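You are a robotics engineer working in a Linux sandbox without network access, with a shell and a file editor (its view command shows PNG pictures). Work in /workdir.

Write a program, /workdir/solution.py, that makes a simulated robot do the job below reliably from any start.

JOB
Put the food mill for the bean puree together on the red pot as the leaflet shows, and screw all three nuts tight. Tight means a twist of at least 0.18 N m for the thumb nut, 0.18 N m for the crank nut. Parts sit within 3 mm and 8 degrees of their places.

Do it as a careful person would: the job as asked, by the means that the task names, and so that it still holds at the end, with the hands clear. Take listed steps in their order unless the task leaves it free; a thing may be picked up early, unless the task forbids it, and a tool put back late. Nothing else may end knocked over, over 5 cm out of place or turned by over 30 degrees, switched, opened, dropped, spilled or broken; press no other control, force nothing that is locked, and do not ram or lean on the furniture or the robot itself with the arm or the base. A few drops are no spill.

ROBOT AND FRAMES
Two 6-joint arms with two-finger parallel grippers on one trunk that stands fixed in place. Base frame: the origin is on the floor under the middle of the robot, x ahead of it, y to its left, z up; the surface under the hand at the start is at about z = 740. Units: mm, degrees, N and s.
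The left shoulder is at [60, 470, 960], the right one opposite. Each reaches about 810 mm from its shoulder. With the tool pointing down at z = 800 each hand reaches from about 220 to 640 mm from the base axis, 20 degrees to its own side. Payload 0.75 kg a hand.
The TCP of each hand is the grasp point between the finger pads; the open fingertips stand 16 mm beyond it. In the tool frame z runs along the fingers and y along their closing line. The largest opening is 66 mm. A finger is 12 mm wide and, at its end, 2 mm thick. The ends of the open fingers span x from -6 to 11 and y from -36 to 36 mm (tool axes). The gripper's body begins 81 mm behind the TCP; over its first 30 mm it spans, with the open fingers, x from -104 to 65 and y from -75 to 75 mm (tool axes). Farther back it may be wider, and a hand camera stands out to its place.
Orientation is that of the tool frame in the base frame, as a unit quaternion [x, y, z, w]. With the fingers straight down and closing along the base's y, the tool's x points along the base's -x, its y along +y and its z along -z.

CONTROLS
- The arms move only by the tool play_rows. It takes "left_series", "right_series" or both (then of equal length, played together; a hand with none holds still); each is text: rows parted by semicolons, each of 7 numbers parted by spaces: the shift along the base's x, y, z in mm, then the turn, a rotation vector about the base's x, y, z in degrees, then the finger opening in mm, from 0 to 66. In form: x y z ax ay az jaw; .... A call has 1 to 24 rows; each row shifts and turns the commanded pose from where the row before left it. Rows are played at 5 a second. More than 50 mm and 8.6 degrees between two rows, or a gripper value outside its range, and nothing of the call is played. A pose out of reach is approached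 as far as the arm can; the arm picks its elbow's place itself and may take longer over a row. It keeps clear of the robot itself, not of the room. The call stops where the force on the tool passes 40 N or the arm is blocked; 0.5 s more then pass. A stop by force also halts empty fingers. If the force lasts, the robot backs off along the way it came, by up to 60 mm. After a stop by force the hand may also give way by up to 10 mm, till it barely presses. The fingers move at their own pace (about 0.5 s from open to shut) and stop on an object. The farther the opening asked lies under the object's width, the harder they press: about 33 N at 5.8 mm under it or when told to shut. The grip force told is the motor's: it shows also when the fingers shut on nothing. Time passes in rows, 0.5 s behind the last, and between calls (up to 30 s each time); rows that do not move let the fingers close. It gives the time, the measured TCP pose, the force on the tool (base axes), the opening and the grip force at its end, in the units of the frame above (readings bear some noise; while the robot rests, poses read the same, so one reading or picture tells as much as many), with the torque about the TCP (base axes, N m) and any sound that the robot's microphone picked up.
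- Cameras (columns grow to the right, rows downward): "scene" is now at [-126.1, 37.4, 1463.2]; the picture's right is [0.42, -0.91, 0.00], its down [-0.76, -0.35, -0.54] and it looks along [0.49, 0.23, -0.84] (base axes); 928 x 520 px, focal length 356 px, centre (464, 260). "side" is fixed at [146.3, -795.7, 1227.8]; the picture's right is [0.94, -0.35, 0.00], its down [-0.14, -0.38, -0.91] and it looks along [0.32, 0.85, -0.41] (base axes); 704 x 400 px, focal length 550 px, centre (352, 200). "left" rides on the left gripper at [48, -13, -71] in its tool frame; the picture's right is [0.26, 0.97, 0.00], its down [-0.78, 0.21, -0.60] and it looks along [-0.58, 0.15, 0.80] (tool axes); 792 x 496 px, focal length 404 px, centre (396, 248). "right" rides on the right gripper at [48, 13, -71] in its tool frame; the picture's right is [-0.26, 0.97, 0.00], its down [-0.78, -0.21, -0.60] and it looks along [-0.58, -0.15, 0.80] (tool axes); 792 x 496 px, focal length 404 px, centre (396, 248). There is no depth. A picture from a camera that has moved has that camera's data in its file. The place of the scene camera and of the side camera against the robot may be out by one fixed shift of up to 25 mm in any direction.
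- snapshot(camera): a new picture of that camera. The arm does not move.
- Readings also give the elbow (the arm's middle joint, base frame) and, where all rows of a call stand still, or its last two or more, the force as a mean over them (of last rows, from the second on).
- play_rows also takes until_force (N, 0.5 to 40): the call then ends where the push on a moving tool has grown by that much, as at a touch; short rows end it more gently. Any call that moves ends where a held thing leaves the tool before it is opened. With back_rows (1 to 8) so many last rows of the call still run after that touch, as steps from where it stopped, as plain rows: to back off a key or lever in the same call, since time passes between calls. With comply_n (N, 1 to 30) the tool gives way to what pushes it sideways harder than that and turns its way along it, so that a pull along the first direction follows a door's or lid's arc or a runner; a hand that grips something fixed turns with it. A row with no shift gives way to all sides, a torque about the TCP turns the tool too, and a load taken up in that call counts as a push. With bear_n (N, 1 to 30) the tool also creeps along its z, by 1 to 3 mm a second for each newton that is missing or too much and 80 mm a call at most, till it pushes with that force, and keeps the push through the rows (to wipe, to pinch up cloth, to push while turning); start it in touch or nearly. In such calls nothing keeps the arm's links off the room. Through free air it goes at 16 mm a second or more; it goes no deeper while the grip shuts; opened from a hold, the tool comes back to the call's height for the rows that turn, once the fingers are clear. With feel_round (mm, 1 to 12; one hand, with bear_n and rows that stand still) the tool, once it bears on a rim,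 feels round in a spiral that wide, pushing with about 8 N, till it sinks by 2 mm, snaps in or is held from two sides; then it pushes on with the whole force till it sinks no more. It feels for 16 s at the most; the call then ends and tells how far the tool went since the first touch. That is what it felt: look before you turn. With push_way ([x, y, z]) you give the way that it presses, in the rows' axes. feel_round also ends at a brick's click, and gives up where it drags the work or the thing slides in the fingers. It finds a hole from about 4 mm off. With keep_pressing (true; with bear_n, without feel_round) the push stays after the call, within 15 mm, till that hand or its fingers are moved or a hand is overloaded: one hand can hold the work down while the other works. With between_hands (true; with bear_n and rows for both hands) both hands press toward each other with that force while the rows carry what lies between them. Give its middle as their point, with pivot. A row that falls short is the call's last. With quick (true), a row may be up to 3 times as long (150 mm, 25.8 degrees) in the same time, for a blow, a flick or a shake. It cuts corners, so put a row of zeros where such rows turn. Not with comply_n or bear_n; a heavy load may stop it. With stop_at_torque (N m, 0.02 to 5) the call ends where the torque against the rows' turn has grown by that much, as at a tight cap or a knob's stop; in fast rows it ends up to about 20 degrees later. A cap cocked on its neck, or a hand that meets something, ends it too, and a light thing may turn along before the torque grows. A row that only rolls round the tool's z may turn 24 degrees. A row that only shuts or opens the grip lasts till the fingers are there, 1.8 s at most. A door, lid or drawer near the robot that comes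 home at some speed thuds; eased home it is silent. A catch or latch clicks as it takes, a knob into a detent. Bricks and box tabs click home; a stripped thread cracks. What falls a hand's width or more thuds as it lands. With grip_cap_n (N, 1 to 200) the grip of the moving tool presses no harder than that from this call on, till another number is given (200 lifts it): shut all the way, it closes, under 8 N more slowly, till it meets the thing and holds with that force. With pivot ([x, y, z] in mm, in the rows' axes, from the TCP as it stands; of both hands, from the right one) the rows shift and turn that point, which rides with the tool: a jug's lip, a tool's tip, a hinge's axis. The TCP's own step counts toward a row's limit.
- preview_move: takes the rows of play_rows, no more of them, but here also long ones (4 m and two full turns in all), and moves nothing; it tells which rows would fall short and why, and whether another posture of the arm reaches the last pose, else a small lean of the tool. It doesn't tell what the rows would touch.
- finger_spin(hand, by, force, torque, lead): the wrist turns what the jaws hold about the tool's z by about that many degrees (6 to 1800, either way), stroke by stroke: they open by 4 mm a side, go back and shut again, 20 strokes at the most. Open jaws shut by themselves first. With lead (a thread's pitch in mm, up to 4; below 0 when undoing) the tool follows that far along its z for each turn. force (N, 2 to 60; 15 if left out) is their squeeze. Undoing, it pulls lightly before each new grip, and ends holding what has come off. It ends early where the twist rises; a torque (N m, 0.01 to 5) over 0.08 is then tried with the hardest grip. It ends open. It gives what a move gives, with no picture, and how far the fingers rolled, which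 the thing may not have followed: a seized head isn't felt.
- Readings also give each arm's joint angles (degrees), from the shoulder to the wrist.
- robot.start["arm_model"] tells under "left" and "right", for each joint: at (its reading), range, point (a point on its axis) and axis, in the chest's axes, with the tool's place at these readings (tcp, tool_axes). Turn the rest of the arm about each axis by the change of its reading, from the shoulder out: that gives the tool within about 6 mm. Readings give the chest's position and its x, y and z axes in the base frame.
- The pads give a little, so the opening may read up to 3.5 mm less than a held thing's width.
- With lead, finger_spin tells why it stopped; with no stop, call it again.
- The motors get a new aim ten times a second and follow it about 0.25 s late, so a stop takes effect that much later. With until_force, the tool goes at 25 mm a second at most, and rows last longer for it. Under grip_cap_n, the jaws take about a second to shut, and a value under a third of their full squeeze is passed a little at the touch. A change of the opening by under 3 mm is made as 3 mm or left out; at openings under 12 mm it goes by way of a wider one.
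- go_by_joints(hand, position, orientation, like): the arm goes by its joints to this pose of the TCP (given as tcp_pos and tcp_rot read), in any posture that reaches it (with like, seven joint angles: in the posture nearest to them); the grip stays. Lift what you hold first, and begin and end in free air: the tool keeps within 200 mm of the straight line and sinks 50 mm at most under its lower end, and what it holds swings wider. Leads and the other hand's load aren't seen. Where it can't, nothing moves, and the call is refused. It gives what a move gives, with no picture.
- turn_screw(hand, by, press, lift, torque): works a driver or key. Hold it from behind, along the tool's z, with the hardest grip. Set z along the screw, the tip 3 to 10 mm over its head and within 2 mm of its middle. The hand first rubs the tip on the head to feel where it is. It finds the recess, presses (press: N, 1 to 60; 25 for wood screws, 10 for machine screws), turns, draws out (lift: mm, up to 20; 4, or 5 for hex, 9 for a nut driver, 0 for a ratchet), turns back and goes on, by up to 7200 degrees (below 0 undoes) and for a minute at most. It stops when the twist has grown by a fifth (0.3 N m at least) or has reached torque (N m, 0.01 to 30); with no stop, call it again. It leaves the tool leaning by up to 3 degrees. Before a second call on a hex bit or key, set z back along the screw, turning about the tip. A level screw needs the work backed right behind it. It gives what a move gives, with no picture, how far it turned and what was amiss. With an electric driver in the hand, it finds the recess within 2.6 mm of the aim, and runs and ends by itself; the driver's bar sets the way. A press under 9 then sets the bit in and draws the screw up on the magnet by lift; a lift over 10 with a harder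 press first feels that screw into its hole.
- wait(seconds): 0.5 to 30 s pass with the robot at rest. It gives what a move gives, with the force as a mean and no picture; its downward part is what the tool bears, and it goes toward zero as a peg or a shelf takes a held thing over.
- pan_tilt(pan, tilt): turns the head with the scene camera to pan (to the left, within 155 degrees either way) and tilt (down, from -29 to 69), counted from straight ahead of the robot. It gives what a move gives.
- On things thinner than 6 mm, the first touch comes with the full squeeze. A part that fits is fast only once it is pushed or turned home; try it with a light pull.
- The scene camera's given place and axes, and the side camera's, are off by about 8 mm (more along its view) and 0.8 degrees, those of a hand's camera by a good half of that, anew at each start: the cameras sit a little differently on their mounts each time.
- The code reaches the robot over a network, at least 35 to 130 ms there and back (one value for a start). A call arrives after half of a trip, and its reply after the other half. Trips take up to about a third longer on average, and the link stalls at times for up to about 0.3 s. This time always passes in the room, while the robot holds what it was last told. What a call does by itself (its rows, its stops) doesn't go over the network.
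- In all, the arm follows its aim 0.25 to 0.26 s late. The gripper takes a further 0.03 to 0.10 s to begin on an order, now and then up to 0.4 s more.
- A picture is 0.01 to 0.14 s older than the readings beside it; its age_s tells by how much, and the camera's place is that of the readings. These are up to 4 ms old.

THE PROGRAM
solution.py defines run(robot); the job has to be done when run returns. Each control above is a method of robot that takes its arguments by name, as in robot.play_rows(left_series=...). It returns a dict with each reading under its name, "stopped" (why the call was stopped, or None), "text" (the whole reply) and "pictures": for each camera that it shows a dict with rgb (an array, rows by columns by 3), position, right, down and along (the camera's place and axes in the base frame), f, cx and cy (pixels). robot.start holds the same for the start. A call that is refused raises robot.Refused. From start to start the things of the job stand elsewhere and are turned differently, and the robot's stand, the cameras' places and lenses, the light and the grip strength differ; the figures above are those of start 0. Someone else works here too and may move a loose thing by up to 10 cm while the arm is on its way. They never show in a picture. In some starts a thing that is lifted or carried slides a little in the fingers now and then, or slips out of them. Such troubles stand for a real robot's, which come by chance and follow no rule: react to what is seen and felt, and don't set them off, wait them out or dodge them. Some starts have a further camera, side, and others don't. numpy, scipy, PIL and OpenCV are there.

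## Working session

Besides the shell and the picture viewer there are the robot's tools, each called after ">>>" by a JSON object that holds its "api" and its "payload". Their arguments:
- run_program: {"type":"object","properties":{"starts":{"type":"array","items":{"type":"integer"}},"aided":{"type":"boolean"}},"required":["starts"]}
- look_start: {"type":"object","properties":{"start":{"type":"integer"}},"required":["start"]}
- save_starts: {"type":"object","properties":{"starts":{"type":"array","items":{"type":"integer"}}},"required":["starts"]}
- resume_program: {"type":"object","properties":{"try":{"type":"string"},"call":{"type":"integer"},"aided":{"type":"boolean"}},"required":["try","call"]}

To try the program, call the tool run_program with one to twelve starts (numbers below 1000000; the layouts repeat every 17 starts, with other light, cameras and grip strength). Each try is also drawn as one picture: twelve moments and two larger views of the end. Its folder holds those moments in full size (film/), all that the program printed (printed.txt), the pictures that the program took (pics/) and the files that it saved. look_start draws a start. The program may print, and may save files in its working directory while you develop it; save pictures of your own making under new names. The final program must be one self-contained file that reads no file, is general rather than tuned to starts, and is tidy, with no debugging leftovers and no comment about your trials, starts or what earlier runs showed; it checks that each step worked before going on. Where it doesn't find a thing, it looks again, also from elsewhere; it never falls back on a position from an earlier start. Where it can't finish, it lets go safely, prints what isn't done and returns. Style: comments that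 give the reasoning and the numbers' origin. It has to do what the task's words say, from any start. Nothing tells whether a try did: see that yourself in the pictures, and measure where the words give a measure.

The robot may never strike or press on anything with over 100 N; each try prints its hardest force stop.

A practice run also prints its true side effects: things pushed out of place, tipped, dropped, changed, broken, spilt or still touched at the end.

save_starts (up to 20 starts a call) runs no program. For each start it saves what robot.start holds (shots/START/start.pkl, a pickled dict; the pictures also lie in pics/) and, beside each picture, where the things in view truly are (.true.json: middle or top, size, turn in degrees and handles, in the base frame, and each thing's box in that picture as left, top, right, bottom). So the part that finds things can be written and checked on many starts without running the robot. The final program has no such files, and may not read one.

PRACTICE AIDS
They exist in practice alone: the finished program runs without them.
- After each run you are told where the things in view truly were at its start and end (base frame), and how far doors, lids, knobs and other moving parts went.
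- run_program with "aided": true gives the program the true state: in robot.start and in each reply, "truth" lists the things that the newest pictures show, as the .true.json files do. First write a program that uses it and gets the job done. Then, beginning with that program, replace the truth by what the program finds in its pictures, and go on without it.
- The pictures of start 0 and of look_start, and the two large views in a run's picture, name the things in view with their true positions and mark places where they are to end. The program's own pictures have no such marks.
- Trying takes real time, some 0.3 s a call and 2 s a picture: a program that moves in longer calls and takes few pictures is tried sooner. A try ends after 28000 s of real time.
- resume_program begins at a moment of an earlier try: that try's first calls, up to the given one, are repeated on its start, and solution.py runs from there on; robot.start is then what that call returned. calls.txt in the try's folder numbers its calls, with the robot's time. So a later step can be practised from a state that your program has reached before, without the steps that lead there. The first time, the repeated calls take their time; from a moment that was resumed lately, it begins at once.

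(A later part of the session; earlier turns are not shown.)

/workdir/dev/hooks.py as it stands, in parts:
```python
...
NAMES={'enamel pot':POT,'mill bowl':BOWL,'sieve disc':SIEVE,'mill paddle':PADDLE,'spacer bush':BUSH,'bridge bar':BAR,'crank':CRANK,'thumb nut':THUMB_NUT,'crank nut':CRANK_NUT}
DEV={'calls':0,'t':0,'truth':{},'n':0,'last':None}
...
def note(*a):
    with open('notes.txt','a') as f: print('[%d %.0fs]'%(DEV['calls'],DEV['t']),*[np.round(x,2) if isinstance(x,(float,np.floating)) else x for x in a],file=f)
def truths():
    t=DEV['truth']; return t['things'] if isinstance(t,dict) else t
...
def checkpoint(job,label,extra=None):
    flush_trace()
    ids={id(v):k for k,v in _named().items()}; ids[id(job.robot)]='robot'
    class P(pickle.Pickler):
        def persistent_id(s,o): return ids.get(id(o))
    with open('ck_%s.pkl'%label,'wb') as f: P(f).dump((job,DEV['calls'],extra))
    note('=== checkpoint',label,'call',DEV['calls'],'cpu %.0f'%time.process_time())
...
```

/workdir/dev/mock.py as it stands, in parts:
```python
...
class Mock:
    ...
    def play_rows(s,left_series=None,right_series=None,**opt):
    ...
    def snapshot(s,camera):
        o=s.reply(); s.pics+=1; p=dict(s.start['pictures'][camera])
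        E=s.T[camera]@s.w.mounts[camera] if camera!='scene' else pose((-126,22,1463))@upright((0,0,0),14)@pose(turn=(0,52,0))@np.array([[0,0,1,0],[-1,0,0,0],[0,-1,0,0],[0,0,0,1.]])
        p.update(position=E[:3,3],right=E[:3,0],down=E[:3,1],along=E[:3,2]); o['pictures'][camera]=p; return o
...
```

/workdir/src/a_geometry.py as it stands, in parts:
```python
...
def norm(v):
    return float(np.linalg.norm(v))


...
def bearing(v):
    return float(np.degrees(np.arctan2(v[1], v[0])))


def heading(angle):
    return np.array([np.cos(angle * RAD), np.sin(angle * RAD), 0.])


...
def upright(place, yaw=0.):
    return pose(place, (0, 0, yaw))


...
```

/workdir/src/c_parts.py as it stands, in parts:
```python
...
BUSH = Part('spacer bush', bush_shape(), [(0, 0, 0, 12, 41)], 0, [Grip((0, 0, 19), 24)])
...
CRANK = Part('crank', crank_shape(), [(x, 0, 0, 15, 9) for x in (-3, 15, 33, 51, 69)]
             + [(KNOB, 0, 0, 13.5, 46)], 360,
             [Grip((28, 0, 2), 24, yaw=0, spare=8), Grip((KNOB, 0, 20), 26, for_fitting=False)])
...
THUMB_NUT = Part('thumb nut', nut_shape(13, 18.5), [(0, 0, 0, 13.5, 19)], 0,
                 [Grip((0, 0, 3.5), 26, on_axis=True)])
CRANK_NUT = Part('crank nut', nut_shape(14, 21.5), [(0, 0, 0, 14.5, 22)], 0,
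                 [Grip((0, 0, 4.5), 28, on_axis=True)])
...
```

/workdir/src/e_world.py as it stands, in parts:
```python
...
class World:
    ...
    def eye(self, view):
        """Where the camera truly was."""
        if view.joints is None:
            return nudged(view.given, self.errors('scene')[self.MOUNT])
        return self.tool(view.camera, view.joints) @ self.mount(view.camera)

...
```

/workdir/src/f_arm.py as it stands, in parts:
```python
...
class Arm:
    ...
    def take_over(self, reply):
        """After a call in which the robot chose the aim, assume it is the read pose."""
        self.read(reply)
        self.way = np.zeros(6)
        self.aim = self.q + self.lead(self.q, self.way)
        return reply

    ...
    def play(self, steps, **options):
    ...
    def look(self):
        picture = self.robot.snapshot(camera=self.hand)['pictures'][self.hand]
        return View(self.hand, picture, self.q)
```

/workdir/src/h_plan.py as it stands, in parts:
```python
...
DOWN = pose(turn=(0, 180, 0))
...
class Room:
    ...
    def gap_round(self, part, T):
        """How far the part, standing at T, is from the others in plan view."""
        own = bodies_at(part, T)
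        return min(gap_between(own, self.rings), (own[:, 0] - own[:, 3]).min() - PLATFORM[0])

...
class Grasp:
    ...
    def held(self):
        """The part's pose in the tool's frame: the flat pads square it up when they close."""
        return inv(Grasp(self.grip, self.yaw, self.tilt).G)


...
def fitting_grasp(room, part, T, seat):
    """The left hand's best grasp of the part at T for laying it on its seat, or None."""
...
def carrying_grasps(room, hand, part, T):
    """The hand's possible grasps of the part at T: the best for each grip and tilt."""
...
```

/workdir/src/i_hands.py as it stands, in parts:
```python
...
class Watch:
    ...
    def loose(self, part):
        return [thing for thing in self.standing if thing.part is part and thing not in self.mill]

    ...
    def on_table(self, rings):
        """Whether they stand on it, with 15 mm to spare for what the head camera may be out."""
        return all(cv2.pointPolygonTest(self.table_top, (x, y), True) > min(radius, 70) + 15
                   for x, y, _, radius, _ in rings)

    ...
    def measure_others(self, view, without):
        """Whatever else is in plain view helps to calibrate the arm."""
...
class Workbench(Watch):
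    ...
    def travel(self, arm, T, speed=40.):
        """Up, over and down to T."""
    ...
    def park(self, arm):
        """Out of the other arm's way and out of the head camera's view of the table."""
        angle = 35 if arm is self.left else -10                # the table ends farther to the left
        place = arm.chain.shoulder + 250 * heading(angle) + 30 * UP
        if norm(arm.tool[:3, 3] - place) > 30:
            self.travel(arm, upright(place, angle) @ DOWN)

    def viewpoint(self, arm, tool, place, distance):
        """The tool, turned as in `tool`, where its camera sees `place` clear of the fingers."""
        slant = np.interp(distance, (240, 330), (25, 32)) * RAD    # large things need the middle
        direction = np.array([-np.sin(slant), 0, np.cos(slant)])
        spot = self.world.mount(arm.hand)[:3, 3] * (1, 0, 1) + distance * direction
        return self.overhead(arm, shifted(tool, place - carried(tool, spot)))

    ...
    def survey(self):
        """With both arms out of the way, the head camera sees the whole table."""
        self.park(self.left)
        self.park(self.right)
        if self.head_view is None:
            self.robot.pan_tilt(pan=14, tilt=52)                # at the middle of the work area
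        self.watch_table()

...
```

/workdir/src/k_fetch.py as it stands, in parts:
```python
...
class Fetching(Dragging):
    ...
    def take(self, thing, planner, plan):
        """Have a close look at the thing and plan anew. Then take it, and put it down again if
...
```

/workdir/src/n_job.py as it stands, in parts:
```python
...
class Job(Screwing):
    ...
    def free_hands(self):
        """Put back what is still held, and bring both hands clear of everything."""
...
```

```bash
cd /workdir; cat src/l_mill.py src/m_nuts.py src/n_job.py
```

```text
# ----------------------------------------------------------------------------------------
# Laying the parts on their seats.
# ----------------------------------------------------------------------------------------

# For each part: what centres it, the height above its seat where it is clear of everything
# below, and the heights where it can catch on an edge. All follow from the parts' sizes.
FITS = {BOWL: (POT, 59, [12]), SIEVE: (BOWL, 98, [8]), PADDLE: (SIEVE, 95, [15.8]),
        BUSH: (PADDLE, 75, [61, 52.5]), BAR: (BOWL, 33, [22, 10]),
        THUMB_NUT: (BOWL, 23, [12]), CRANK: (PADDLE, 22, [15, 7.5]),
        CRANK_NUT: (PADDLE, 38, [12.5])}
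SHOULDER = FITS[BAR][2][1]                      # where the shaft's square ends
ON_THREAD = {THUMB_NUT: 6.3, CRANK_NUT: 6.3}    # how high a nut rests before it is turned
SWIVEL = {BAR: .3, CRANK: 2.}   # degrees of turning to and fro for each mm of rubbing round


class Assembly(Fetching):
    def next_seat(self, part):
        """The pose that the part is to take, in the frame of the part that centres it."""
        rise = UP * (SEAT[part] - SEAT.get(FITS[part][0], 0))
        if part is THUMB_NUT:
            taken = [inv(self.in_mill(BOWL)[0].T) @ nut.T for nut in self.in_mill(THUMB_NUT)]
            return pose(rise + (-STUD if taken and taken[0][0, 3] > 0 else STUD, 0, 0))
        if part is PADDLE:
            along = crank_side(self.world, self.in_mill(BOWL)[0].T)
            return upright(rise, along - yaw_of(self.in_mill(SIEVE)[0].T))
        return pose(rise)

    def on_carrier(self, part, seat):
        return self.in_mill(FITS[part][0])[0].T @ seat

    def goal(self, part, seat, height):
        """The tool's pose that holds the part so high above its seat."""
        return self.on_carrier(part, seat) @ pose(UP * height) @ inv(self.held['left'].T)

    def offset(self, part, seat):
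        """Where the held part is in the frame of its seat."""
        return change_between(self.on_carrier(part, seat), self.left.tool @ self.held['left'].T)

    def approach(self, part, rolls):
        """Bring the held part to just above its close fit, and tell the seat."""
        arm, held, clear = self.left, self.held['left'], FITS[part][1]
        _, T = best_turn(self.room(), part, self.on_carrier(part, self.next_seat(part)), held.T,
                         arm.width + 14, rolls)
        seat = inv(self.on_carrier(part, np.eye(4))) @ T
        # From a little behind, the camera sees past the held part to its seat.
        behind = self.goal(part, seat, clear + 20) @ pose((12 + min(part.bodies[0, 3], 60), 0, 0))
        self.travel(arm, self.overhead(arm, behind), speed=30.)
        self.sight(PUSHED if part is BOWL else None)
        arm.glide(within_reach(arm.chain, self.goal(part, seat, clear + 12)), held.place, speed=12.)
        self.sight()
        arm.settle(within_reach(arm.chain, self.goal(part, seat, clear + 12)), held.place, 1.5, 2)
        return seat

    def sight(self, sigma=None):
        """One picture shows both the held part and the mill, whatever the arm's errors are."""
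        view = self.look(self.left)
        self.check_grip(self.left, view)
        self.measure_mill(view, sigma)

    def line_up(self, part, seat, sigma):
        arm, held, height = self.left, self.held['left'], FITS[part][2][0] + 5
        arm.glide(self.goal(part, seat, height), held.place, speed=8.)
        self.sight(sigma)
        arm.settle(self.goal(part, seat, height), held.place, within=0.7, tries=3)
        note('lined up', self.offset(part, seat))

    def push(self, part, seat, height):
        """Aim the part at that height, and tell whether it gets within 3.5 mm of it or of where
        it rests. If it is caught, rub it round; the arm then presses with about 2 N a mm."""
        held, low_enough = self.held['left'], max(height, ON_THREAD.get(part, 0)) + 3.5
        self.left.glide(self.goal(part, seat, height), held.place, speed=2.5, touching=True)
        for radius in (2., 3.5):
            note('pushed to', height, self.offset(part, seat))
            if self.offset(part, seat)[2] > low_enough:
                self.stir(self.goal(part, seat, height), radius, SWIVEL.get(part, 0), held.place)
        return self.offset(part, seat)[2] < low_enough

    def stir(self, T, radius, swivel=0., pivot=PAD):
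        """Circle outward from the tool's pose T, go on round, and come back to the middle."""
        path = []
        for i, size in enumerate(radius * np.minimum(np.r_[1:13, 0] / 4, 1)):
            turned = T @ upright(pivot, size * swivel * np.sin(0.8 * i)) @ pose(-pivot)
            path.append(self.world.joints_for('left', shifted(turned, size * heading(60 * i))))
        self.left.follow(path, 2, touching=True)

    def insert(self, part, rolls=(-180, 180)):
        """Fetch the part and lower it on to its seat, or a nut on to its thread. Tells how high
        it has stayed."""
        self.fetch(part, self.on_carrier(part, self.next_seat(part)))
        arm, seat, rest = self.left, self.approach(part, rolls), ON_THREAD.get(part, 0.)
        heights = [catch - 7 for catch in FITS[part][2] if catch - 7 >= rest + 3] + [rest - 3]
        for attempt in range(4):
            self.line_up(part, seat, PUSHED if attempt else None)
            for height in heights:
                if not self.push(part, seat, height):
                    break
            # The hand may have come down while the part slid up in the fingers.
            self.check_grip(arm, self.look(arm))
            offset = self.offset(part, seat)
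            note('inserted', offset)
            if offset[2] < (SHOULDER if part is BAR else rest) + 3.5 and norm(offset[3:5]) < 3.5:
                return offset[2]
        raise Trouble('the %s does not go on to its seat' % part.name)

    def centre_shaft(self):
        """The paddle has more play in the bowl than in the bar, so the bar may come to rest on
        the shaft's shoulder. Lead the shaft round by its tip, and the bar drops."""
        arm, T = self.left, level(self.left.tool)
        tips = self.mill[1].place + UP * (SEAT[BAR] - BOWL_SEAT + SHOULDER + BAR.height + 4)
        T = shifted(T, tips - carried(T, (3, 0, FINGERTIP)))       # the middle of the fingertips
        arm.jaw = 30.
        arm.glide(T, PAD)
        arm.settle(T, PAD, within=1., tries=3)
        arm.grip(0)
        note('shaft', arm.width)
        for radius in (1.5, 3.):
            self.stir(T, radius)
        arm.relax()
        self.withdraw(arm, 30)

    def admit(self, thing):
        """Count the thing as part of the mill if a look from above shows it on its seat. The
        limits are the job's 3 mm with 1 mm for measuring, and half of its 8 degrees. A nut on
        its stud can't be far off, so it is given twice as much."""
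        part, seat = thing.part, self.next_seat(thing.part)
        D, view = inv(self.on_carrier(part, seat)) @ thing.T, self.view_mill()
        seat, rest = self.on_carrier(part, seat), ON_THREAD.get(part, 0)
        self.world.assume(thing, seat @ upright(UP * np.clip(D[2, 3], 0, rest), yaw_of(D)), SEATED)
        if not self.confirm(view, thing, ASKEW):
            note('not seen on its seat', part.name)
            return False
        D = inv(self.on_carrier(part, self.next_seat(part))) @ thing.T
        note('placed', part.name, D[:3, 3], lean_of(D), wrap(yaw_of(D), part.period or 1e-3))
        if (max(norm(D[:2, 3]), lean_of(D)) > (8 if rest else 4) or D[2, 3] > rest + 4
                or abs(wrap(yaw_of(D), part.period or 1e-3)) > 8):
            return False
        thing.rise = None if rest else SEAT[part]
        self.mill.append(thing)
        if part is BAR:                         # it hides the handles, and shows the yaw for them
            self.mill[1].shape, thing.shape = BRIDGED_BOWL, Shape(1.)
        return True

    def put_on(self, part):
        height = self.insert(part)
        self.left.relax()
        thing = self.let_go(self.left, SEATED, None)
        if height > SHOULDER / 2:
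            self.centre_shaft()
        if not self.admit(thing):
            raise Trouble('the %s is not seen lying on its seat' % part.name)


# ----------------------------------------------------------------------------------------
# Screwing the nuts on.
# ----------------------------------------------------------------------------------------

STROKE = (-166., 166.)          # the wrist rolls 175 degrees either way
LET_GO = 50.                    # an opening that clears the nut, and the knob beside it
THREAD = 6 * 360.               # a nut goes down by 6 mm, at a pitch of 1 mm
FOLLOW = 2.5                    # mm that the hand aims low, so as not to hold the nut back
TIPS = np.array([0, 0, FINGERTIP])
# The job asks for 0.18 N m. A reading scatters by 0.04, so the mean of two has to be 4.5 sigma
# above that. Once a nut bears, a degree adds 0.018 N m on a stud and 0.003 N m on the crank.
TIGHT, STEP = 0.31, {THUMB_NUT: 3.5, CRANK_NUT: 5.5}


class Screwing(Assembly):
    def __init__(self, robot):
        super().__init__(robot)
        self.tight = []                         # the nuts that are done
        self.turned, self.drags = 0., []        # of the nut at hand: its turn, the wrist's friction
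        self.fork = None                        # the right hand's pose while it holds the crank

    def height_of(self, nut):
        """How far the nut still is above what it is to clamp."""
        return nut.place[2] - self.world.table - SEAT[nut.part]

    def centre_on(self, nut, above, within):
        """Set the wrist's axis on the nut, and the pads so far above its upper 12.5 mm."""
        arm, T = self.left, level(self.left.tool)
        tips = self.world.table + SEAT[nut.part] + nut.part.height - 12.5 + above
        tips += np.clip(self.height_of(nut), 0, ON_THREAD[nut.part])
        T = shifted(T, np.r_[nut.place[:2], tips] - carried(T, TIPS))
        for _ in range(4):
            error = arm.error(T, TIPS)
            if norm(error[:2]) > within or abs(error[2]) > 2.5:
                arm.glide(T, TIPS, rest=2)

    def regrip(self, nut, roll):
        """Open, roll back, set the wrist's axis on the nut and shut. The hand may have drawn the
        mill along, so the nut is looked for where the fingers had it."""
        arm = self.left
        had = np.r_[carried(arm.tool, TIPS)[:2], nut.place[2]]
        self.world.assume(nut, upright(had), (3, 3, 1.5, .3, .3, 1))
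        arm.relax()
        arm.grip(LET_GO)
        self.centre_on(nut, 1.5, within=4.)
        if arm.way[:5].any():
            arm.relax()
        self.steady_crank()
        arm.roll(roll)
        self.drags.append(abs(arm.twist))
        if not self.confirm(self.look(arm), nut, NUDGED):
            raise Trouble('the %s is not seen on its thread' % nut.part.name)
        self.centre_on(nut, 0., within=1.6)
        arm.grip(0)
        note('regrip: nut up', self.height_of(nut), nut.place[:2], 'w', arm.width, 'drag', self.drags[-1])
        if not nut.part.grips[0].agrees(arm.width):
            raise Trouble('the %s is not between the fingers' % nut.part.name)
        arm.relax(FOLLOW)

    def tighten(self, nut, rolls):
        """Turn on in small steps and tell whether the nut got tight, or False if it doesn't bear
        yet. Fingers that slip walk off the nut, so they grip anew after ten steps; and the
        longer they slip, the less margin is asked for."""
        arm, step = self.left, STEP[nut.part]
        for enough in np.linspace(0.28, 0.19, 6):
            self.regrip(nut, np.clip(arm.rolled - 10 * step, rolls[0], rolls[1] - 11 * step))
            twists, drag = [0.], float(np.median(self.drags))
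            while len(twists) <= 10 and np.mean(twists[-2:]) < TIGHT:
                arm.roll(arm.rolled + step)
                twists.append(arm.twist - drag)
            note('tighten', drag, np.array(twists))
            if np.mean(twists[-2:]) >= TIGHT or np.mean(twists[-6:]) > enough:
                return True
            if np.mean(twists[-6:]) < 0.07:
                return False
        raise Trouble('the fingers slip on the %s' % nut.part.name)

    def screw(self, nut, rolls):
        """Run the nut, which the fingers hold, down stroke by stroke till the twist rises, then
        tighten it. A twist that rises early comes from a finger that has met something."""
        arm = self.left
        for _ in range(int(1.7 * THREAD / (rolls[1] - rolls[0])) + 3):
            start, stopped = arm.rolled, None
            if start < rolls[1] - 15:
                stopped = arm.roll(rolls[1], 11., stop_at_torque=0.11)['stopped']
            self.turned += arm.rolled - start
            note('stroke', self.turned / 360, arm.twist, stopped and stopped[20:70])
            nearly_down = self.turned > .75 * THREAD or self.height_of(nut) < 2
            if stopped and nearly_down and self.tighten(nut, rolls):
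                self.tight.append(nut)
                arm.relax()
                self.withdraw(arm, LET_GO)
                return
            self.regrip(nut, rolls[0])
        raise Trouble('the %s does not get tight' % nut.part.name)

    def hold_nut(self, part, rolls):
        """Have the fingers shut on a nut that is on its thread: the last one if that isn't
        tight yet, or else a new one."""
        arm, nut = self.left, self.mill[-1]
        if nut.part is part and nut not in self.tight:
            roll = np.mean(rolls)
            facing = upright((0, 0, 0), bearing(nut.place - arm.chain.shoulder) - roll) @ DOWN
            self.travel(arm, self.overhead(arm, shifted(facing, nut.place)))
            arm.jaw = LET_GO
            for above in (25, 1.5):
                self.confirm(self.look(arm), nut, NUDGED)
                self.centre_on(nut, above, within=2.)
            self.regrip(nut, rolls[0])
            return nut
        self.insert(part, (rolls[0], rolls[1] - 40))
        held, self.held['left'] = self.held['left'], None
        self.mill.append(self.stand(part, arm.tool @ held.T, SEATED, None))
        arm.relax(FOLLOW)
        self.turned, self.drags = 0., []
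        return self.mill[-1]

    def screw_thumb_nut(self):
        self.screw(self.hold_nut(THUMB_NUT, STROKE), STROKE)
        self.view_mill()

    # --- the crank nut: the shaft would turn with it, so the right hand holds the crank ---

    def hold_crank(self, G):
        """Slide the right hand's fingers round the knob, to the pose G in the crank's frame. They
        leave it 2 mm either side, so that they can't tilt the crank or pull at the mill."""
        arm, crank, T = self.right, Thing(CRANK), self.in_mill(CRANK)[0].T
        arm.jaw = LET_GO
        self.travel(arm, T @ G @ pose((0, 0, -110)), speed=30.)
        for distance in (45, 0):
            # This posture is new to the arm's model, so the knob is measured from here.
            self.fork, view = T @ G, self.look(arm)
            if not self.confirm(view, self.world.assume(crank, T, (5, 5, 5, .5, .5, 2)), NUDGED):
                raise Trouble('the crank is not seen by the right hand')
            note('knob', change_between(T, crank.T))
            T, self.fork = crank.T, crank.T @ G
            arm.glide(self.fork @ pose((0, 0, -distance)), FORK)
            arm.settle(self.fork @ pose((0, 0, -distance)), FORK, within=1.5, tries=2)
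        arm.grip(30)

    def steady_crank(self):
        """The right wrist yields to the crank's push and sags with time: bring it back. The knob
        is tall, so the height matters less."""
        for _ in range(0 if self.fork is None else 3):
            if norm(self.right.error(self.fork, FORK)[:3] * (1, 1, .6)) > 4:
                note('fork off by', self.right.error(self.fork, FORK))
                self.right.glide(self.fork, FORK, speed=3.)

    def release_crank(self):
        arm = self.right
        arm.grip(LET_GO)
        arm.glide(arm.tool @ pose((0, 0, -90)), speed=10.)
        self.fork = None
        self.park(arm)
        arm.jaw = arm.OPEN

    def screw_crank_nut(self):
        self.square_crank(0., within=8.)
        crank = self.in_mill(CRANK)[0]
        cost, fork = fork_round_knob(self.room(crank, *self.in_mill(CRANK_NUT)), crank.T)
        note('fork', cost, fork[:3, 3], fork[:3, 2])
        if cost == np.inf:
            raise Trouble('the right hand does not reach the crank')
        # The long side of the left gripper's body has to keep 65 degrees off the right hand.
        away = wrap(bearing(crank.place - self.left.chain.shoulder) - bearing(-fork[:3, 2]))
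        rolls = max((STROKE[0], away - 65), (away + 65, STROKE[1]), key=np.diff)
        note('rolls', away, rolls)
        G = inv(crank.T) @ fork
        nut = self.hold_nut(CRANK_NUT, rolls)
        self.hold_crank(G)
        self.screw(nut, rolls)
        self.release_crank()


# ----------------------------------------------------------------------------------------
# The job.
# ----------------------------------------------------------------------------------------

LEAFLET_ORDER = (POT, BOWL, SIEVE, PADDLE, BUSH, BAR, THUMB_NUT, THUMB_NUT, CRANK, CRANK_NUT)
MOST_TRIES = 6                                  # for one step


class Job(Screwing):
    finished = False

    def done(self):
        """How many of the leaflet's steps are done."""
        return sum(thing.part not in ON_THREAD or thing in self.tight for thing in self.mill)

    def true_up(self):
        """Screwing has shifted the parts within their play. It has also left the paddle 7.3
        degrees behind the crank, which is shared out between them. The second round checks."""
        for leeway in (1., 1.5):
            self.square_bowl(2 * leeway)
            self.square_crank(3.65, 2 * leeway)
            self.centre_bowl(leeway)
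        self.finished = True

    def do_step(self, part):
        if self.done() == len(LEAFLET_ORDER):
            self.true_up()
        elif part is POT or work_cost(self.world, self.mill[0].T, -10) == np.inf:
            self.place_pot()
        elif part is THUMB_NUT:
            self.screw_thumb_nut()
        elif part is CRANK_NUT:
            self.screw_crank_nut()
        else:
            if part is CRANK:
                self.square_bowl(3.)
            self.put_on(part)

    def free_hands(self):
        """Put back what is still held, and bring both hands clear of everything."""
        for arm in (self.left, self.right):
            arm.take_over(arm.play([np.zeros(6)] * 2))
            if self.held[arm.hand] and arm.width > 1.5:
                self.rise(arm)
                self.set_down(arm, self.taken_from, by_sight=False)
            self.held[arm.hand] = None
            if arm is self.right and self.fork is not None:
                self.release_crank()
            self.withdraw(arm, arm.jaw or arm.width + 18)
            self.park(arm)

    def take_stock(self, part):
        """After a mishap with this part, find out how things stand now."""
        if len(self.mill) > self.done() and self.turned < THREAD / 3:
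            self.mill.pop()                     # the nut has to show that it is on its thread
        self.survey()
        if self.mill and part in self.missing():               # it may have slipped on to its seat
            self.stand(part, self.on_carrier(part, self.next_seat(part)), SEATED, None)
        in_mill = [thing for thing in self.loose(part) if thing.rise is None]
        if in_mill:
            self.admit(in_mill[0])
        elif part is BOWL:                      # someone may have moved the empty pot
            self.mill = []
        elif self.mill:
            self.view_mill()

    def work(self):
        """Do step after step; after a mishap, take stock and try again."""
        mishaps, upset = [], False
        while not self.finished and mishaps.count(self.done()) < MOST_TRIES:
            step = self.done()
            part = LEAFLET_ORDER[min(step, len(LEAFLET_ORDER) - 1)]
            try:
                if upset:
                    self.free_hands()
                    self.take_stock(part)
                else:
                    self.do_step(part)
                upset = False
                checkpoint(self, '%d_%d' % (self.done() + self.finished, len(mishaps)))
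            except (Trouble, self.robot.Refused) as trouble:
                note('TROUBLE', trouble)
                print('Trouble with the %s: %s.' % (part.name, trouble))
                mishaps.append(step)
                upset = True


def run(robot):
    job = Job(robot)
    job.work()
    try:
        job.free_hands()
    except (Trouble, robot.Refused) as trouble:
        print('The hands may not be clear: %s.' % trouble)
    if job.finished:
        print('The mill is together, and its three nuts are tight.')
    else:
        undone = [part.name for part in LEAFLET_ORDER[job.done():]]
        print('Not done: %s.' % ', '.join(undone + ['setting crank and bowl square']))
```

```bash
cd /workdir; cat src/j_drag.py dev/hooks.py dev/t_res.py
```

```text
# ----------------------------------------------------------------------------------------
# Drawing the pot to where the hands can work on it. It is too heavy to lift, so it slides.
# ----------------------------------------------------------------------------------------

def work_cost(world, T, spare):
    """How awkward a mill at T is to work on. The left hand must stand upright over both studs,
    and the right one must reach the knob from the crank's side. `spare` mm are left in hand."""
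    left, right = (world.chains[hand].shoulder for hand in ('left', 'right'))
    along = crank_side(world, T)
    stud = max(norm((T[:3, 3] + side * STUD * heading(along) - left)[:2]) for side in (1, -1))
    to_right = right - T[:3, 3] - KNOB * heading(along)
    knob, aside = norm(to_right[:2]), abs(wrap(bearing(to_right) - along))
    if stud > 562 - spare or knob > 748 - spare or aside > 55 - spare / 2:
        return np.inf
    return max(stud - 530, 0) / 6 + max(knob - 710, 0) / 8


def slide(A, B, count):
    """Poses on the way from A to B: the middle goes straight while the yaw turns evenly."""
    return [upright(A[:3, 3] + share * (B - A)[:3, 3],
                    yaw_of(A) + share * wrap(yaw_of(B) - yaw_of(A)))
            for share in np.linspace(0, 1, count + 1)[1:]]


class Dragging(Workbench):
    IN_THE_WAY, SHUT_IN = 7., 6.                # costs, in which 30 mm of sliding count 1

    def hindrances(self, pot, site):
        """The rings that the pot sweeps on its way to the site and that the mill takes there,
        and what each other thing costs. It is in the way if the pot would meet it, and shut in
        if no hand could lift it from beside the mill."""
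        def outline(T, other):                  # the bowl's handles pass over all but the tall
            tall = other.height > BOWL_SEAT + 55 and len(self.mill) > 1
            return mill_at(self.world, T) if tall else bodies_at(POT, T)

        way, mill, costs = slide(pot.T, site, 4), mill_at(self.world, site), {}
        for thing in self.standing:
            part, rings = thing.part, bodies_at(thing.part, thing.T)
            if thing is pot or thing in self.mill:
                continue
            now, *later = (gap_between(rings, outline(T, part)) for T in (pot.T, *way))
            met = min(later) < min(now - .1, 14)
            if part is LEAFLET:
                met |= site is not pot.T and gap_between(rings, mill) < 14
                costs[thing] = np.inf if met else 0.
                continue
            beside = bodies_at(POT, site) if part is BOWL else mill         # the bowl goes first
            room = Room(self.world, self.loose(LEAFLET), [beside], spare=2.)
            gap = gap_between(rings, beside)
            costs[thing] = np.clip(40 - gap, 0, 45) / 15
            if met:
                costs[thing] = self.IN_THE_WAY
            elif gap < 8 or gap < 90 and not any(can_take(room, way, part, thing.T)
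                                                 for way in (TILTED, RIGHT_HAND)):
                costs[thing] = self.SHUT_IN
        return np.vstack([mill] + [bodies_at(POT, T) for T in way]), costs

    def best_site(self, pot, freeing=None):
        """Where the pot had best stand: near, little turned, and with little to clear away. For
        `freeing` a thing that the mill shuts in, it need not be a place to work at."""
        sites, bare = [], Room(self.world, self.loose(LEAFLET))
        for place in grid((280, -60), (680, 460), 12.).reshape(-1, 3) + self.world.table * UP:
            far = norm(place - pot.place)
            for turn in range(-75, 76, 15) if len(self.mill) < 2 else (0,):
                T = upright(place, yaw_of(pot.T) + turn)
                cost = work_cost(self.world, T, 12)
                if freeing:
                    gap = gap_between(bodies_at(freeing.part, freeing.T), mill_at(self.world, T))
                    cost = min(cost, 8) if gap > 20 and 20 < far < 130 else np.inf
                if cost < np.inf and self.on_table([(*place[:2], 0, 84, 0)]):
                    sites.append((cost + far / 30 + abs(turn) / 5, T))
        best, least = None, np.inf
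        for cost, T in sorted(sites, key=lambda site: site[0]):
            if cost < least:
                costs = self.hindrances(pot, T)[1]
                cost += sum(costs.values()) if costs.get(freeing, 0) < self.SHUT_IN else np.inf
            if cost < least and self.drawing_grasp(*self.by_top(pot, T), bare):
                best, least = T, cost
        if best is None:
            raise Trouble('no better place is found for the pot')
        return best

    def by_top(self, pot, site):
        """What to take hold of in order to draw the pot to the site, and where that goes."""
        top = self.mill[1] if len(self.mill) > 1 else pot
        return top, site @ inv(pot.T) @ top.T

    def drawing_grasp(self, thing, site, room, hold=None):
        """The pot or bowl trails the fingers, so they take its rim on the side that leads."""
        (grip, angles), shift = hold or HOLDS[thing.part], (site - thing.T)[:3, 3]
        best, least = None, np.inf
        for around in angles:
            for yaw in grip.yaws:
                grasp = Grasp(grip, yaw)
                grasp.G = upright((0, 0, 0), around) @ grasp.G
                astray = wrap(bearing(shift) - yaw_of(thing.T) - around - 90)
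                cost = abs(astray) / 3 * ramp(norm(shift), 0, 10) + sum(
                    room.cost('left', T @ grasp.G, grip.opening)
                    for T in (thing.T, *slide(thing.T, site, 2)))
                rolls = [self.left.chain.joints(T @ grasp.G)[5] for T in (thing.T, site)]
                if cost < least and abs(rolls[1] - rolls[0]) < 150:
                    best, least = grasp, cost
        return best

    def drag(self, thing, site, hold=None):
        """Take hold of the pot, the bowl or the crank, and slide that to the site."""
        below = [other for other in self.mill if SEAT.get(other.part, 0) <= SEAT[BAR]]
        arm, move = self.left, inv(thing.T) @ site
        grasp = self.drawing_grasp(thing, site, self.room(thing, *below), hold)
        if grasp is None:
            raise Trouble('no way is found to take hold of the %s' % thing.part.name)
        self.park(self.right)
        offset = self.close_in(arm, thing, grasp)
        if offset is None:
            return
        start, site, G = thing.T, thing.T @ move, grasp.G @ pose(offset)
        count = int(max(norm((site - start)[:3, 3]) / 5, abs(yaw_of(inv(start) @ site)))) + 1
        arm.follow([self.world.joints_for('left', T @ G) for T in slide(start, site, count)], 2,
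                   touching=True)
        arm.haul(site @ G, within=.6)
        note('dragged', arm.error(site @ G))
        moved = righted(arm.tool @ inv(G)) @ inv(start)
        for rider in self.mill if thing.part is BOWL else [thing]:
            T = moved @ rider.T
            if rider.part is POT and rider is not thing:        # the bowl turns freely in it
                T = upright(T[:3, 3], yaw_of(rider.T))
            self.world.assume(rider, T, (8, 8, .2, .1, .1, 8))
        self.withdraw(arm, grasp.grip.opening + 6)

    def square_bowl(self, within):
        """Screwing may drag the bowl round on the pot: turn it back."""
        pot, bowl = self.mill[:2]
        for _ in range(4):
            self.view_mill()
            askew = wrap(yaw_of(bowl.T) - yaw_of(pot.T), 180)
            note('bowl askew', askew)
            if abs(askew) < within:
                return
            self.drag(bowl, bowl.T @ upright((0, 0, 0), -askew))
        raise Trouble('the bowl stays askew on the pot')

    def centre_bowl(self, within):
        """The bowl has 2.7 mm of play in the pot, and the shaft nearly as much in the bowl. Keep
        these from adding up: bring the point between bowl and shaft on to the pot's axis."""
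        pot, bowl, nut = self.mill[0], self.mill[1], self.mill[-1]
        for _ in range(3):
            off = ((bowl.place + nut.place) / 2 - pot.place) * (1, 1, 0)
            note('off centre', off, bowl.place - pot.place, nut.place - pot.place)
            if norm(off) < within:
                return
            self.drag(bowl, shifted(bowl.T, -off), BY_THE_BAR)
            self.view_mill()

    def square_crank(self, ahead, within):
        """Turn the crank till it is so many degrees ahead of the bar, and of the pot's handles'
        cross line. It turns freely with the paddle, so it is looked for all round."""
        (paddle,), (crank,), (pot, bowl) = self.in_mill(PADDLE), self.in_mill(CRANK), self.mill[:2]
        for _ in range(6):
            view = self.view_mill()
            seen, others = self.world.seen_from(view, crank), self.covering(view, crank)
            T = crank.T @ inv(seen) @ best_yaw(view, CRANK.shape, seen, others, 180)
            self.world.assume(paddle, upright(paddle.place, yaw_of(T)), SEATED)
            if not self.measure(view, self.world.assume(crank, righted(T), SEATED)):
                raise Trouble('the crank is not seen on the shaft')
            askew = np.mean([wrap(yaw_of(crank.T) - crank_side(self.world, base.T) - ahead)
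                             for base in (pot, bowl)])
            note('crank askew', askew)
            if abs(askew) < within:
                return
            self.drag(crank, crank.T @ upright((0, 0, 0), -np.clip(askew, -60, 60)))
        raise Trouble('the crank does not come to lie along the bar')


# ======================= development hooks =======================
import pickle, os, time, sys
np.set_printoptions(suppress=True, linewidth=220, precision=2)
NAMES={'enamel pot':POT,'mill bowl':BOWL,'sieve disc':SIEVE,'mill paddle':PADDLE,'spacer bush':BUSH,'bridge bar':BAR,'crank':CRANK,'thumb nut':THUMB_NUT,'crank nut':CRANK_NUT}
DEV={'calls':0,'t':0,'truth':{},'n':0,'last':None}
class Proxy:
    def __init__(self,robot): self._r=robot; self.start=robot.start; self.Refused=robot.Refused
    def __getattr__(self,name):
        f=getattr(self._r,name)
        def call(**k):
            o=f(**k); DEV['calls']+=1; DEV['t']=o.get('t',DEV['t'])
            if 'left_tcp_pos' in o: DEV['last']=o
            if 'left_tcp_pos' in o and name!='snapshot':
                with open('replies.txt','a') as g: print(DEV['calls'],name,'%.1f'%o['t'],*['%s %s'%(h[0].upper(),' '.join('%.2f'%x for x in [*o[h+'_tcp_pos'],*o[h+'_joint angles'],o[h+'_gripper_width'],o[h+'_grip_force'],*o[h+'_wrist_force'],*o[h+'_ft_torque']])) for h in ('left','right')],'L' if 'left_series' in k else 'R',file=g)
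            if o.get('sound'): note('SOUND',o['sound'])
            if o.get('stopped') and 'torque' not in o['stopped']: note('STOPPED',o['stopped'])
            if o.get('truth'):
                DEV['truth']=o['truth']
                with open('truth.txt','a') as g:
                    for t in truths():
                        if t['name'] in NAMES: print(DEV['calls'],t['name'],t['centre'],'yaw',t['yaw'],'tilt',t['tilt'],t['foot_top_z'],file=g)
            return o
        return call
def note(*a):
    with open('notes.txt','a') as f: print('[%d %.0fs]'%(DEV['calls'],DEV['t']),*[np.round(x,2) if isinstance(x,(float,np.floating)) else x for x in a],file=f)
def truths():
    t=DEV['truth']; return t['things'] if isinstance(t,dict) else t
TRACE={'view':None,'items':[]}
def flush_trace():
    v=TRACE['view']
    if v is not None and TRACE['items']:
        im=cv2.resize(TRACE['rgb'][...,::-1],None,fx=2,fy=2,interpolation=cv2.INTER_CUBIC)
        for k,(name,pix,good,sup,shown) in enumerate(TRACE['items']):
            for p in pix: cv2.circle(im,tuple(np.rint(((p+.5)*2-.5)*16).astype(int)),16,(0,255,0) if good else (255,0,255),-1,cv2.LINE_AA,4)
            cv2.putText(im,'%s %.2f %.2f'%(name,sup,shown),(8,28+26*k),0,.8,(0,200,0) if good else (255,0,255),2)
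        cv2.imwrite('fit_%04d.jpg'%TRACE['call'],im,[cv2.IMWRITE_JPEG_QUALITY,70])
    TRACE['items']=[]
def trace(bench,view,thing,fit,good):
    if view is not TRACE['view']: flush_trace(); TRACE.update(view=view,rgb=view.rgb,call=DEV['calls'])
    T0=bench.world.seen_from(view,thing)
    o=Outline(view,thing.shape,fit.T,bench.covering(view,thing))
    TRACE['items'].append((thing.part.name+('*' if thing.hand else ''),o.pixels,good,fit.support,fit.shown))
    with open('fits.txt','a') as f: print(DEV['calls'],view.camera,thing.part.name,'held' if thing.hand else '','OK' if good else '--','sup %.2f shown %.2f'%(fit.support,fit.shown),change_between(T0,fit.T),file=f)
def _named():
    out={k:v for k,v in globals().items() if isinstance(v,Part) or (isinstance(v,type) and v.__module__==Part.__module__)}
    for k,v in list(out.items()):
        if isinstance(v,Part):
            for i,g in enumerate(v.grips): out['%s.%d'%(k,i)]=g
    return out
def checkpoint(job,label,extra=None):
    flush_trace()
    ids={id(v):k for k,v in _named().items()}; ids[id(job.robot)]='robot'
    class P(pickle.Pickler):
        def persistent_id(s,o): return ids.get(id(o))
    with open('ck_%s.pkl'%label,'wb') as f: P(f).dump((job,DEV['calls'],extra))
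    note('=== checkpoint',label,'call',DEV['calls'],'cpu %.0f'%time.process_time())
def restore(robot,path):
    names=_named(); names['robot']=robot
    class U(pickle.Unpickler):
        def persistent_load(s,k): return names[k]
    job,DEV['calls'],extra=U(open(path,'rb')).load()
    return job,extra
_run=globals().get('run')
def run(robot):
    robot=Proxy(robot)
    try: (globals().get('main') or _run)(robot)
    finally: flush_trace(); note('end cpu %.0f'%time.process_time())


def main(robot):
    import glob
    here=robot.start['t']
    for f in glob.glob('/workdir/runs/%s/notes.txt'%RES_RUN):
        for l in open(f):
            if '=== checkpoint %s'%RES_CK in l and abs(float(l.split()[1][:-2])-here)<3:
                job,_=restore(robot,f.replace('notes.txt','ck_%s.pkl'%l.split()[4]))
                for arm in (job.left,job.right): arm.read(robot.start)
                job.work(); job.free_hands(); print('finished',job.finished,f); return
    print('no checkpoint',here)
RES_RUN,RES_CK='027*','10_'
```

```bash
cd /workdir; ls runs | tr '\n' ' ' | cut -c1-1500; echo; grep -H -E "TROUBLE|SOUND.*thud" runs/02[2-9]*/notes.txt runs/030*/notes.txt | cut -c1-190
```

```text
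002_start6 003_start0 005_start14 006_start4 006_start6 007_start14 008_start0 009_start0 010_start9 011_start9 012_start9 013_start9 014_start9 015_start9 016_start9 017_start9 018_start0 018_start1 018_start10 018_start11 018_start2 018_start3 018_start4 018_start5 018_start6 018_start7 018_start8 018_start9 019_start10 019_start13 019_start3 019_start9 020_start10 020_start13 020_start3 020_start9 021_start10 021_start13 021_start3 021_start9 022_start3 023_start0 023_start10 023_start12 023_start8 024_start35 024_start36 024_start37 024_start38 024_start39 024_start40 024_start41 024_start43 024_start45 024_start47 024_start48 024_start49 025_start45 026_start35 026_start37 026_start38 026_start40 026_start41 026_start45 026_start47 026_start48 027_start50 027_start51 027_start52 027_start53 027_start54 027_start56 027_start59 027_start60 027_start61 027_start63 027_start66 027_start67 028_start60 029_start38 029_start40 029_start59 029_start66 030_start68 030_start69 030_start70 030_start71 030_start72 030_start73 030_start74 030_start75 030_start76 030_start77 030_start78 030_start79 

runs/023_start0/notes.txt:[605 1334s] TROUBLE the crank nut does not go on to its seat
runs/023_start10/notes.txt:[180 407s] TROUBLE the left arm was stopped: stopped in row 9 (left hand): the held thing left the tool; the commanded pose is now the measured one
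runs/024_start35/notes.txt:[602 1301s] TROUBLE no way is found to take up the crank nut
runs/024_start35/notes.txt:[608 1307s] TROUBLE no way is found to take up the crank nut
runs/024_start35/notes.txt:[614 1313s] TROUBLE no way is found to take up the crank nut
runs/024_start35/notes.txt:[620 1318s] TROUBLE no way is found to take up the crank nut
runs/024_start35/notes.txt:[626 1324s] TROUBLE no way is found to take up the crank nut
runs/024_start35/notes.txt:[632 1329s] TROUBLE no way is found to take up the crank nut
runs/024_start36/notes.txt:[213 517s] TROUBLE the left arm was stopped: stopped in row 8 (left hand): the held thing left the tool; the commanded pose is now the measured one
runs/024_start37/notes.txt:[681 1371s] TROUBLE the crank nut is not where it was
runs/024_start38/notes.txt:[340 718s] TROUBLE the right arm was stopped: stopped in row 4 (right hand): the force on the tool passed its limit at 40 N (the readings are from after the stop);
runs/024_start38/notes.txt:[359 751s] TROUBLE the right arm was stopped: stopped in row 4 (right hand): the force on the tool passed its limit at 46 N (the readings are from after the stop);
runs/024_start38/notes.txt:[378 783s] TROUBLE the right arm was stopped: stopped in row 4 (right hand): the force on the tool passed its limit at 52 N (the readings are from after the stop);
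runs/024_start38/notes.txt:[397 816s] TROUBLE the right arm was stopped: stopped in row 4 (right hand): the force on the tool passed its limit at 43 N (the readings are from after the stop);
runs/024_start38/notes.txt:[414 844s] TROUBLE the right arm was stopped: stopped in row 7 (right hand): the force on the tool passed its limit at 44 N (the readings are from after the stop);
runs/024_start38/notes.txt:[433 876s] TROUBLE the right arm was stopped: stopped in row 4 (right hand): the force on the tool passed its limit at 44 N (the readings are from after the stop);
runs/024_start40/notes.txt:[282 576s] TROUBLE the bridge bar does not go on to its seat
runs/024_start40/notes.txt:[497 1020s] TROUBLE the thumb nut is not seen on its thread
runs/024_start40/notes.txt:[603 1210s] TROUBLE the thumb nut could not be taken up
runs/024_start40/notes.txt:[698 1375s] TROUBLE the thumb nut could not be taken up
runs/024_start40/notes.txt:[791 1541s] TROUBLE the thumb nut could not be taken up
runs/024_start40/notes.txt:[810 1568s] TROUBLE the thumb nut is not seen in the fingers
runs/024_start40/notes.txt:[906 1737s] TROUBLE the thumb nut is not seen in the fingers
runs/024_start41/notes.txt:[72 188s] TROUBLE the right arm was stopped: stopped in row 6 (right hand): the held thing left the tool; the commanded pose is now the measured one
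runs/024_start41/notes.txt:[342 736s] TROUBLE the bridge bar does not go on to its seat
runs/024_start41/notes.txt:[543 1149s] TROUBLE the thumb nut is not seen on its thread
runs/024_start41/notes.txt:[552 1165s] TROUBLE the thumb nut is not where it was
runs/024_start41/notes.txt:[560 1179s] TROUBLE the thumb nut is not where it was
runs/024_start41/notes.txt:[568 1193s] TROUBLE the thumb nut is not where it was
runs/024_start41/notes.txt:[576 1207s] TROUBLE the thumb nut is not where it was
runs/024_start41/notes.txt:[584 1221s] TROUBLE the thumb nut is not where it was
runs/024_start43/notes.txt:[105 246s] TROUBLE the sieve disc is not seen lying on its seat
runs/024_start43/notes.txt:[211 494s] TROUBLE the left arm was stopped: stopped in row 10 (left hand): the held thing left the tool; the commanded pose is now the measured one
runs/024_start43/notes.txt:[514 1166s] TROUBLE the left arm was stopped: stopped in row 9 (left hand): the held thing left the tool; the commanded pose is now the measured one
runs/024_start45/notes.txt:[358 779s] TROUBLE the thumb nut is not seen on its thread
runs/024_start45/notes.txt:[418 897s] TROUBLE the thumb nut does not go on to its seat
runs/024_start45/notes.txt:[423 906s] TROUBLE the left arm was stopped: stopped in row 7 (left hand): the force on the tool passed its limit at 40 N (the readings are from after the stop); t
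runs/024_start45/notes.txt:[426 911s] TROUBLE the left arm was stopped: stopped in row 7 (left hand): the force on the tool passed its limit at 43 N (the readings are from after the stop); t
runs/024_start45/notes.txt:[429 916s] TROUBLE the left arm was stopped: stopped in row 7 (left hand): the force on the tool passed its limit at 44 N (the readings are from after the stop); t
runs/024_start45/notes.txt:[432 920s] TROUBLE the left arm was stopped: stopped in row 7 (left hand): the force on the tool passed its limit at 42 N (the readings are from after the stop); t
runs/024_start47/notes.txt:[324 694s] TROUBLE no way is found to take up the thumb nut
runs/024_start47/notes.txt:[330 701s] TROUBLE no way is found to take up the thumb nut
runs/024_start47/notes.txt:[336 709s] TROUBLE no way is found to take up the thumb nut
runs/024_start47/notes.txt:[342 716s] TROUBLE no way is found to take up the thumb nut
runs/024_start47/notes.txt:[348 724s] TROUBLE no way is found to take up the thumb nut
runs/024_start47/notes.txt:[354 732s] TROUBLE no way is found to take up the thumb nut
runs/024_start48/notes.txt:[372 793s] TROUBLE the left arm was stopped: stopped in row 1 (left hand): the held thing left the tool; the commanded pose is now the measured one
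runs/024_start48/notes.txt:[398 836s] TROUBLE the left arm was stopped: stopped in row 9 (left hand): the held thing left the tool; the commanded pose is now the measured one
runs/024_start48/notes.txt:[451 937s] TROUBLE the bridge bar is not where it was
runs/024_start48/notes.txt:[482 996s] TROUBLE the left arm was stopped: stopped in row 8 (left hand): the held thing left the tool; the commanded pose is now the measured one
runs/024_start48/notes.txt:[506 1038s] TROUBLE the left arm was stopped: stopped in row 8 (left hand): the held thing left the tool; the commanded pose is now the measured one
runs/024_start48/notes.txt:[530 1079s] TROUBLE the left arm was stopped: stopped in row 8 (left hand): the held thing left the tool; the commanded pose is now the measured one
runs/026_start35/notes.txt:[300 677s] TROUBLE the bridge bar is not seen lying on its seat
runs/026_start35/notes.txt:[362 795s] TROUBLE the bridge bar is not seen lying on its seat
runs/026_start38/notes.txt:[351 766s] TROUBLE the bridge bar is not seen lying on its seat
runs/026_start45/notes.txt:[640 1300s] TROUBLE the crank is not seen by the right hand
runs/027_start50/notes.txt:[591 1184s] TROUBLE the left arm was stopped: stopped in row 3 (left hand): the held thing left the tool; the commanded pose is now the measured one
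runs/027_start51/notes.txt:[71 180s] TROUBLE the right arm was stopped: stopped in row 7 (right hand): the held thing left the tool; the commanded pose is now the measured one
runs/027_start51/notes.txt:[175 402s] TROUBLE the left arm was stopped: stopped in row 8 (left hand): the held thing left the tool; the commanded pose is now the measured one
runs/027_start51/notes.txt:[200 476s] TROUBLE the left arm was stopped: stopped in row 8 (left hand): the held thing left the tool; the commanded pose is now the measured one
runs/027_start51/notes.txt:[616 1307s] TROUBLE the right arm was stopped: stopped in row 9 (right hand): the held thing left the tool; the commanded pose is now the measured one
runs/027_start56/notes.txt:[170 418s] TROUBLE the left arm was stopped: stopped in row 7 (left hand): the held thing left the tool; the commanded pose is now the measured one
runs/027_start59/notes.txt:[23 85s] TROUBLE the bridge bar is not seen in the fingers
runs/027_start66/notes.txt:[39 102s] TROUBLE the left arm was stopped: stopped in row 7 (left hand): the held thing left the tool; the commanded pose is now the measured one
runs/027_start67/notes.txt:[75 166s] TROUBLE the right arm was stopped: stopped in row 11 (right hand): the held thing left the tool; the commanded pose is now the measured one
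runs/027_start67/notes.txt:[152 318s] TROUBLE the right arm was stopped: stopped in row 10 (right hand): the held thing left the tool; the commanded pose is now the measured one
runs/030_start72/notes.txt:[698 1377s] TROUBLE the left arm was stopped: stopped in row 10 (left hand): the held thing left the tool; the commanded pose is now the measured one
runs/030_start72/notes.txt:[784 1571s] TROUBLE the crank nut does not go on to its seat
runs/030_start72/notes.txt:[850 1702s] TROUBLE the crank nut does not go on to its seat
runs/030_start72/notes.txt:[918 1837s] TROUBLE the crank nut does not go on to its seat
runs/030_start72/notes.txt:[984 1967s] TROUBLE the crank nut does not go on to its seat
runs/030_start72/notes.txt:[1051 2102s] TROUBLE the crank nut does not go on to its seat
runs/030_start75/notes.txt:[150 342s] TROUBLE the right arm was stopped: stopped in row 9 (right hand): the held thing left the tool; the commanded pose is now the measured one
```

View /tmp/a.png

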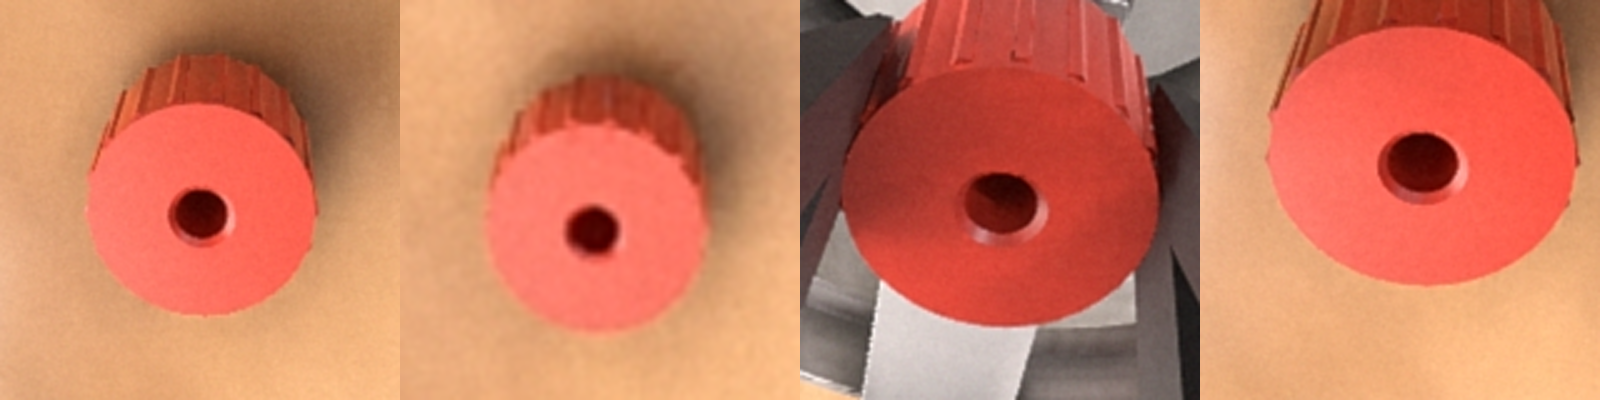

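```bash
cd /workdir; cat > dev/t_drop.py <<'EOF'


def main(robot):
    job=Job(robot); job.survey()
    rng=np.random.default_rng(int(robot.start['left_tcp_pos'][0]*10))
    for thing in [t for p in (THUMB_NUT,CRANK_NUT,BUSH,CRANK) for t in job.loose(p)]:
        try:
            def planner(thing):
                for arm in (job.left,job.right):
                    room=job.room(thing)
                    g=fitting_grasp(room,thing.part,thing.T,None) if arm is job.left else None
                    c=carrying_grasps(room,arm.hand,thing.part,thing.T)
                    if g or c: return arm,g or c[0][1],None
            plan=planner(thing)
            if not plan: continue
            job.take(thing,planner,plan)
            arm=plan[0]
            if not job.held[arm.hand]: continue
            here=arm.tool[:3,3]; room=job.room()
            best=None
            for a in range(0,360,15):
                p=here+150*heading(a)
                r=norm((p-arm.chain.shoulder)[:2])
                if r>540 or r<260 or not job.on_table([(p[0],p[1],0,90,0)]): continue
                gap=room.gap_round(THUMB_NUT,upright(p))+rng.uniform(0,20)
                if best is None or gap>best[0]: best=(gap,a)
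            if best is None: job.free_hands(); continue
            d=heading(best[1])
            rows=['0 0 20 0 0 0 0','0 0 20 0 0 0 0']+['%.1f %.1f 0 0 0 0 %d'%(*(s*d[:2]),0 if i<4 else 66) for i,s in enumerate([10,20,30,30,30,30,20])]
            rows[0]='%.1f %.1f 20 0 0 0 0'%tuple(10*d[:2])
            r=robot.play_rows(**{arm.hand+'_series':';'.join(rows)})
            arm.jaw=66.; arm.take_over(r); job.held[arm.hand]=None
            note('dropped',thing.part.name,r['stopped'],arm.tool[:3,3])
            arm.play([np.zeros(6)]*8)
            job.park(arm)
            robot.snapshot(camera='scene')
            note('truth',[(t['name'],t['centre'],t['tilt'],t['yaw']) for t in truths() if t['name'] in ('thumb nut','crank nut','spacer bush','crank')])
            for t in truths():
                if t['name'] in NAMES and NAMES[t['name']] is thing.part: pass
        except (Trouble,robot.Refused) as e:
            note('TROUBLE',e); job.free_hands()
    job.park(job.left); job.park(job.right)
    robot.snapshot(camera='scene')
    checkpoint(job,'dropped')
    for t in list(truths()):
        if t['name'] in ('thumb nut','crank nut','spacer bush','crank') and t['centre'][2]>700:
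            p=np.array(t['centre'],float)
            arm=min((job.left,job.right),key=lambda a:norm(a.chain.shoulder-p)+(0 if a is job.left else 150))
            job.park(arm.other)
            tool=upright((0,0,0),bearing(p-arm.chain.shoulder))@DOWN
            job.travel(arm,job.viewpoint(arm,tool,p,240))
            v=job.look(arm); job.measure_others(v,None)
            pickle.dump((t,v.rgb,v.given,v.f,v.centre,v.camera,v.joints,job.world.eye(v),job.world.table),open('close_%d.pkl'%DEV['calls'],'wb'))
    job.park(job.left); job.park(job.right)
EOF
python build.py dev/hooks.py dev/t_drop.py
```

```text
(no output)
```

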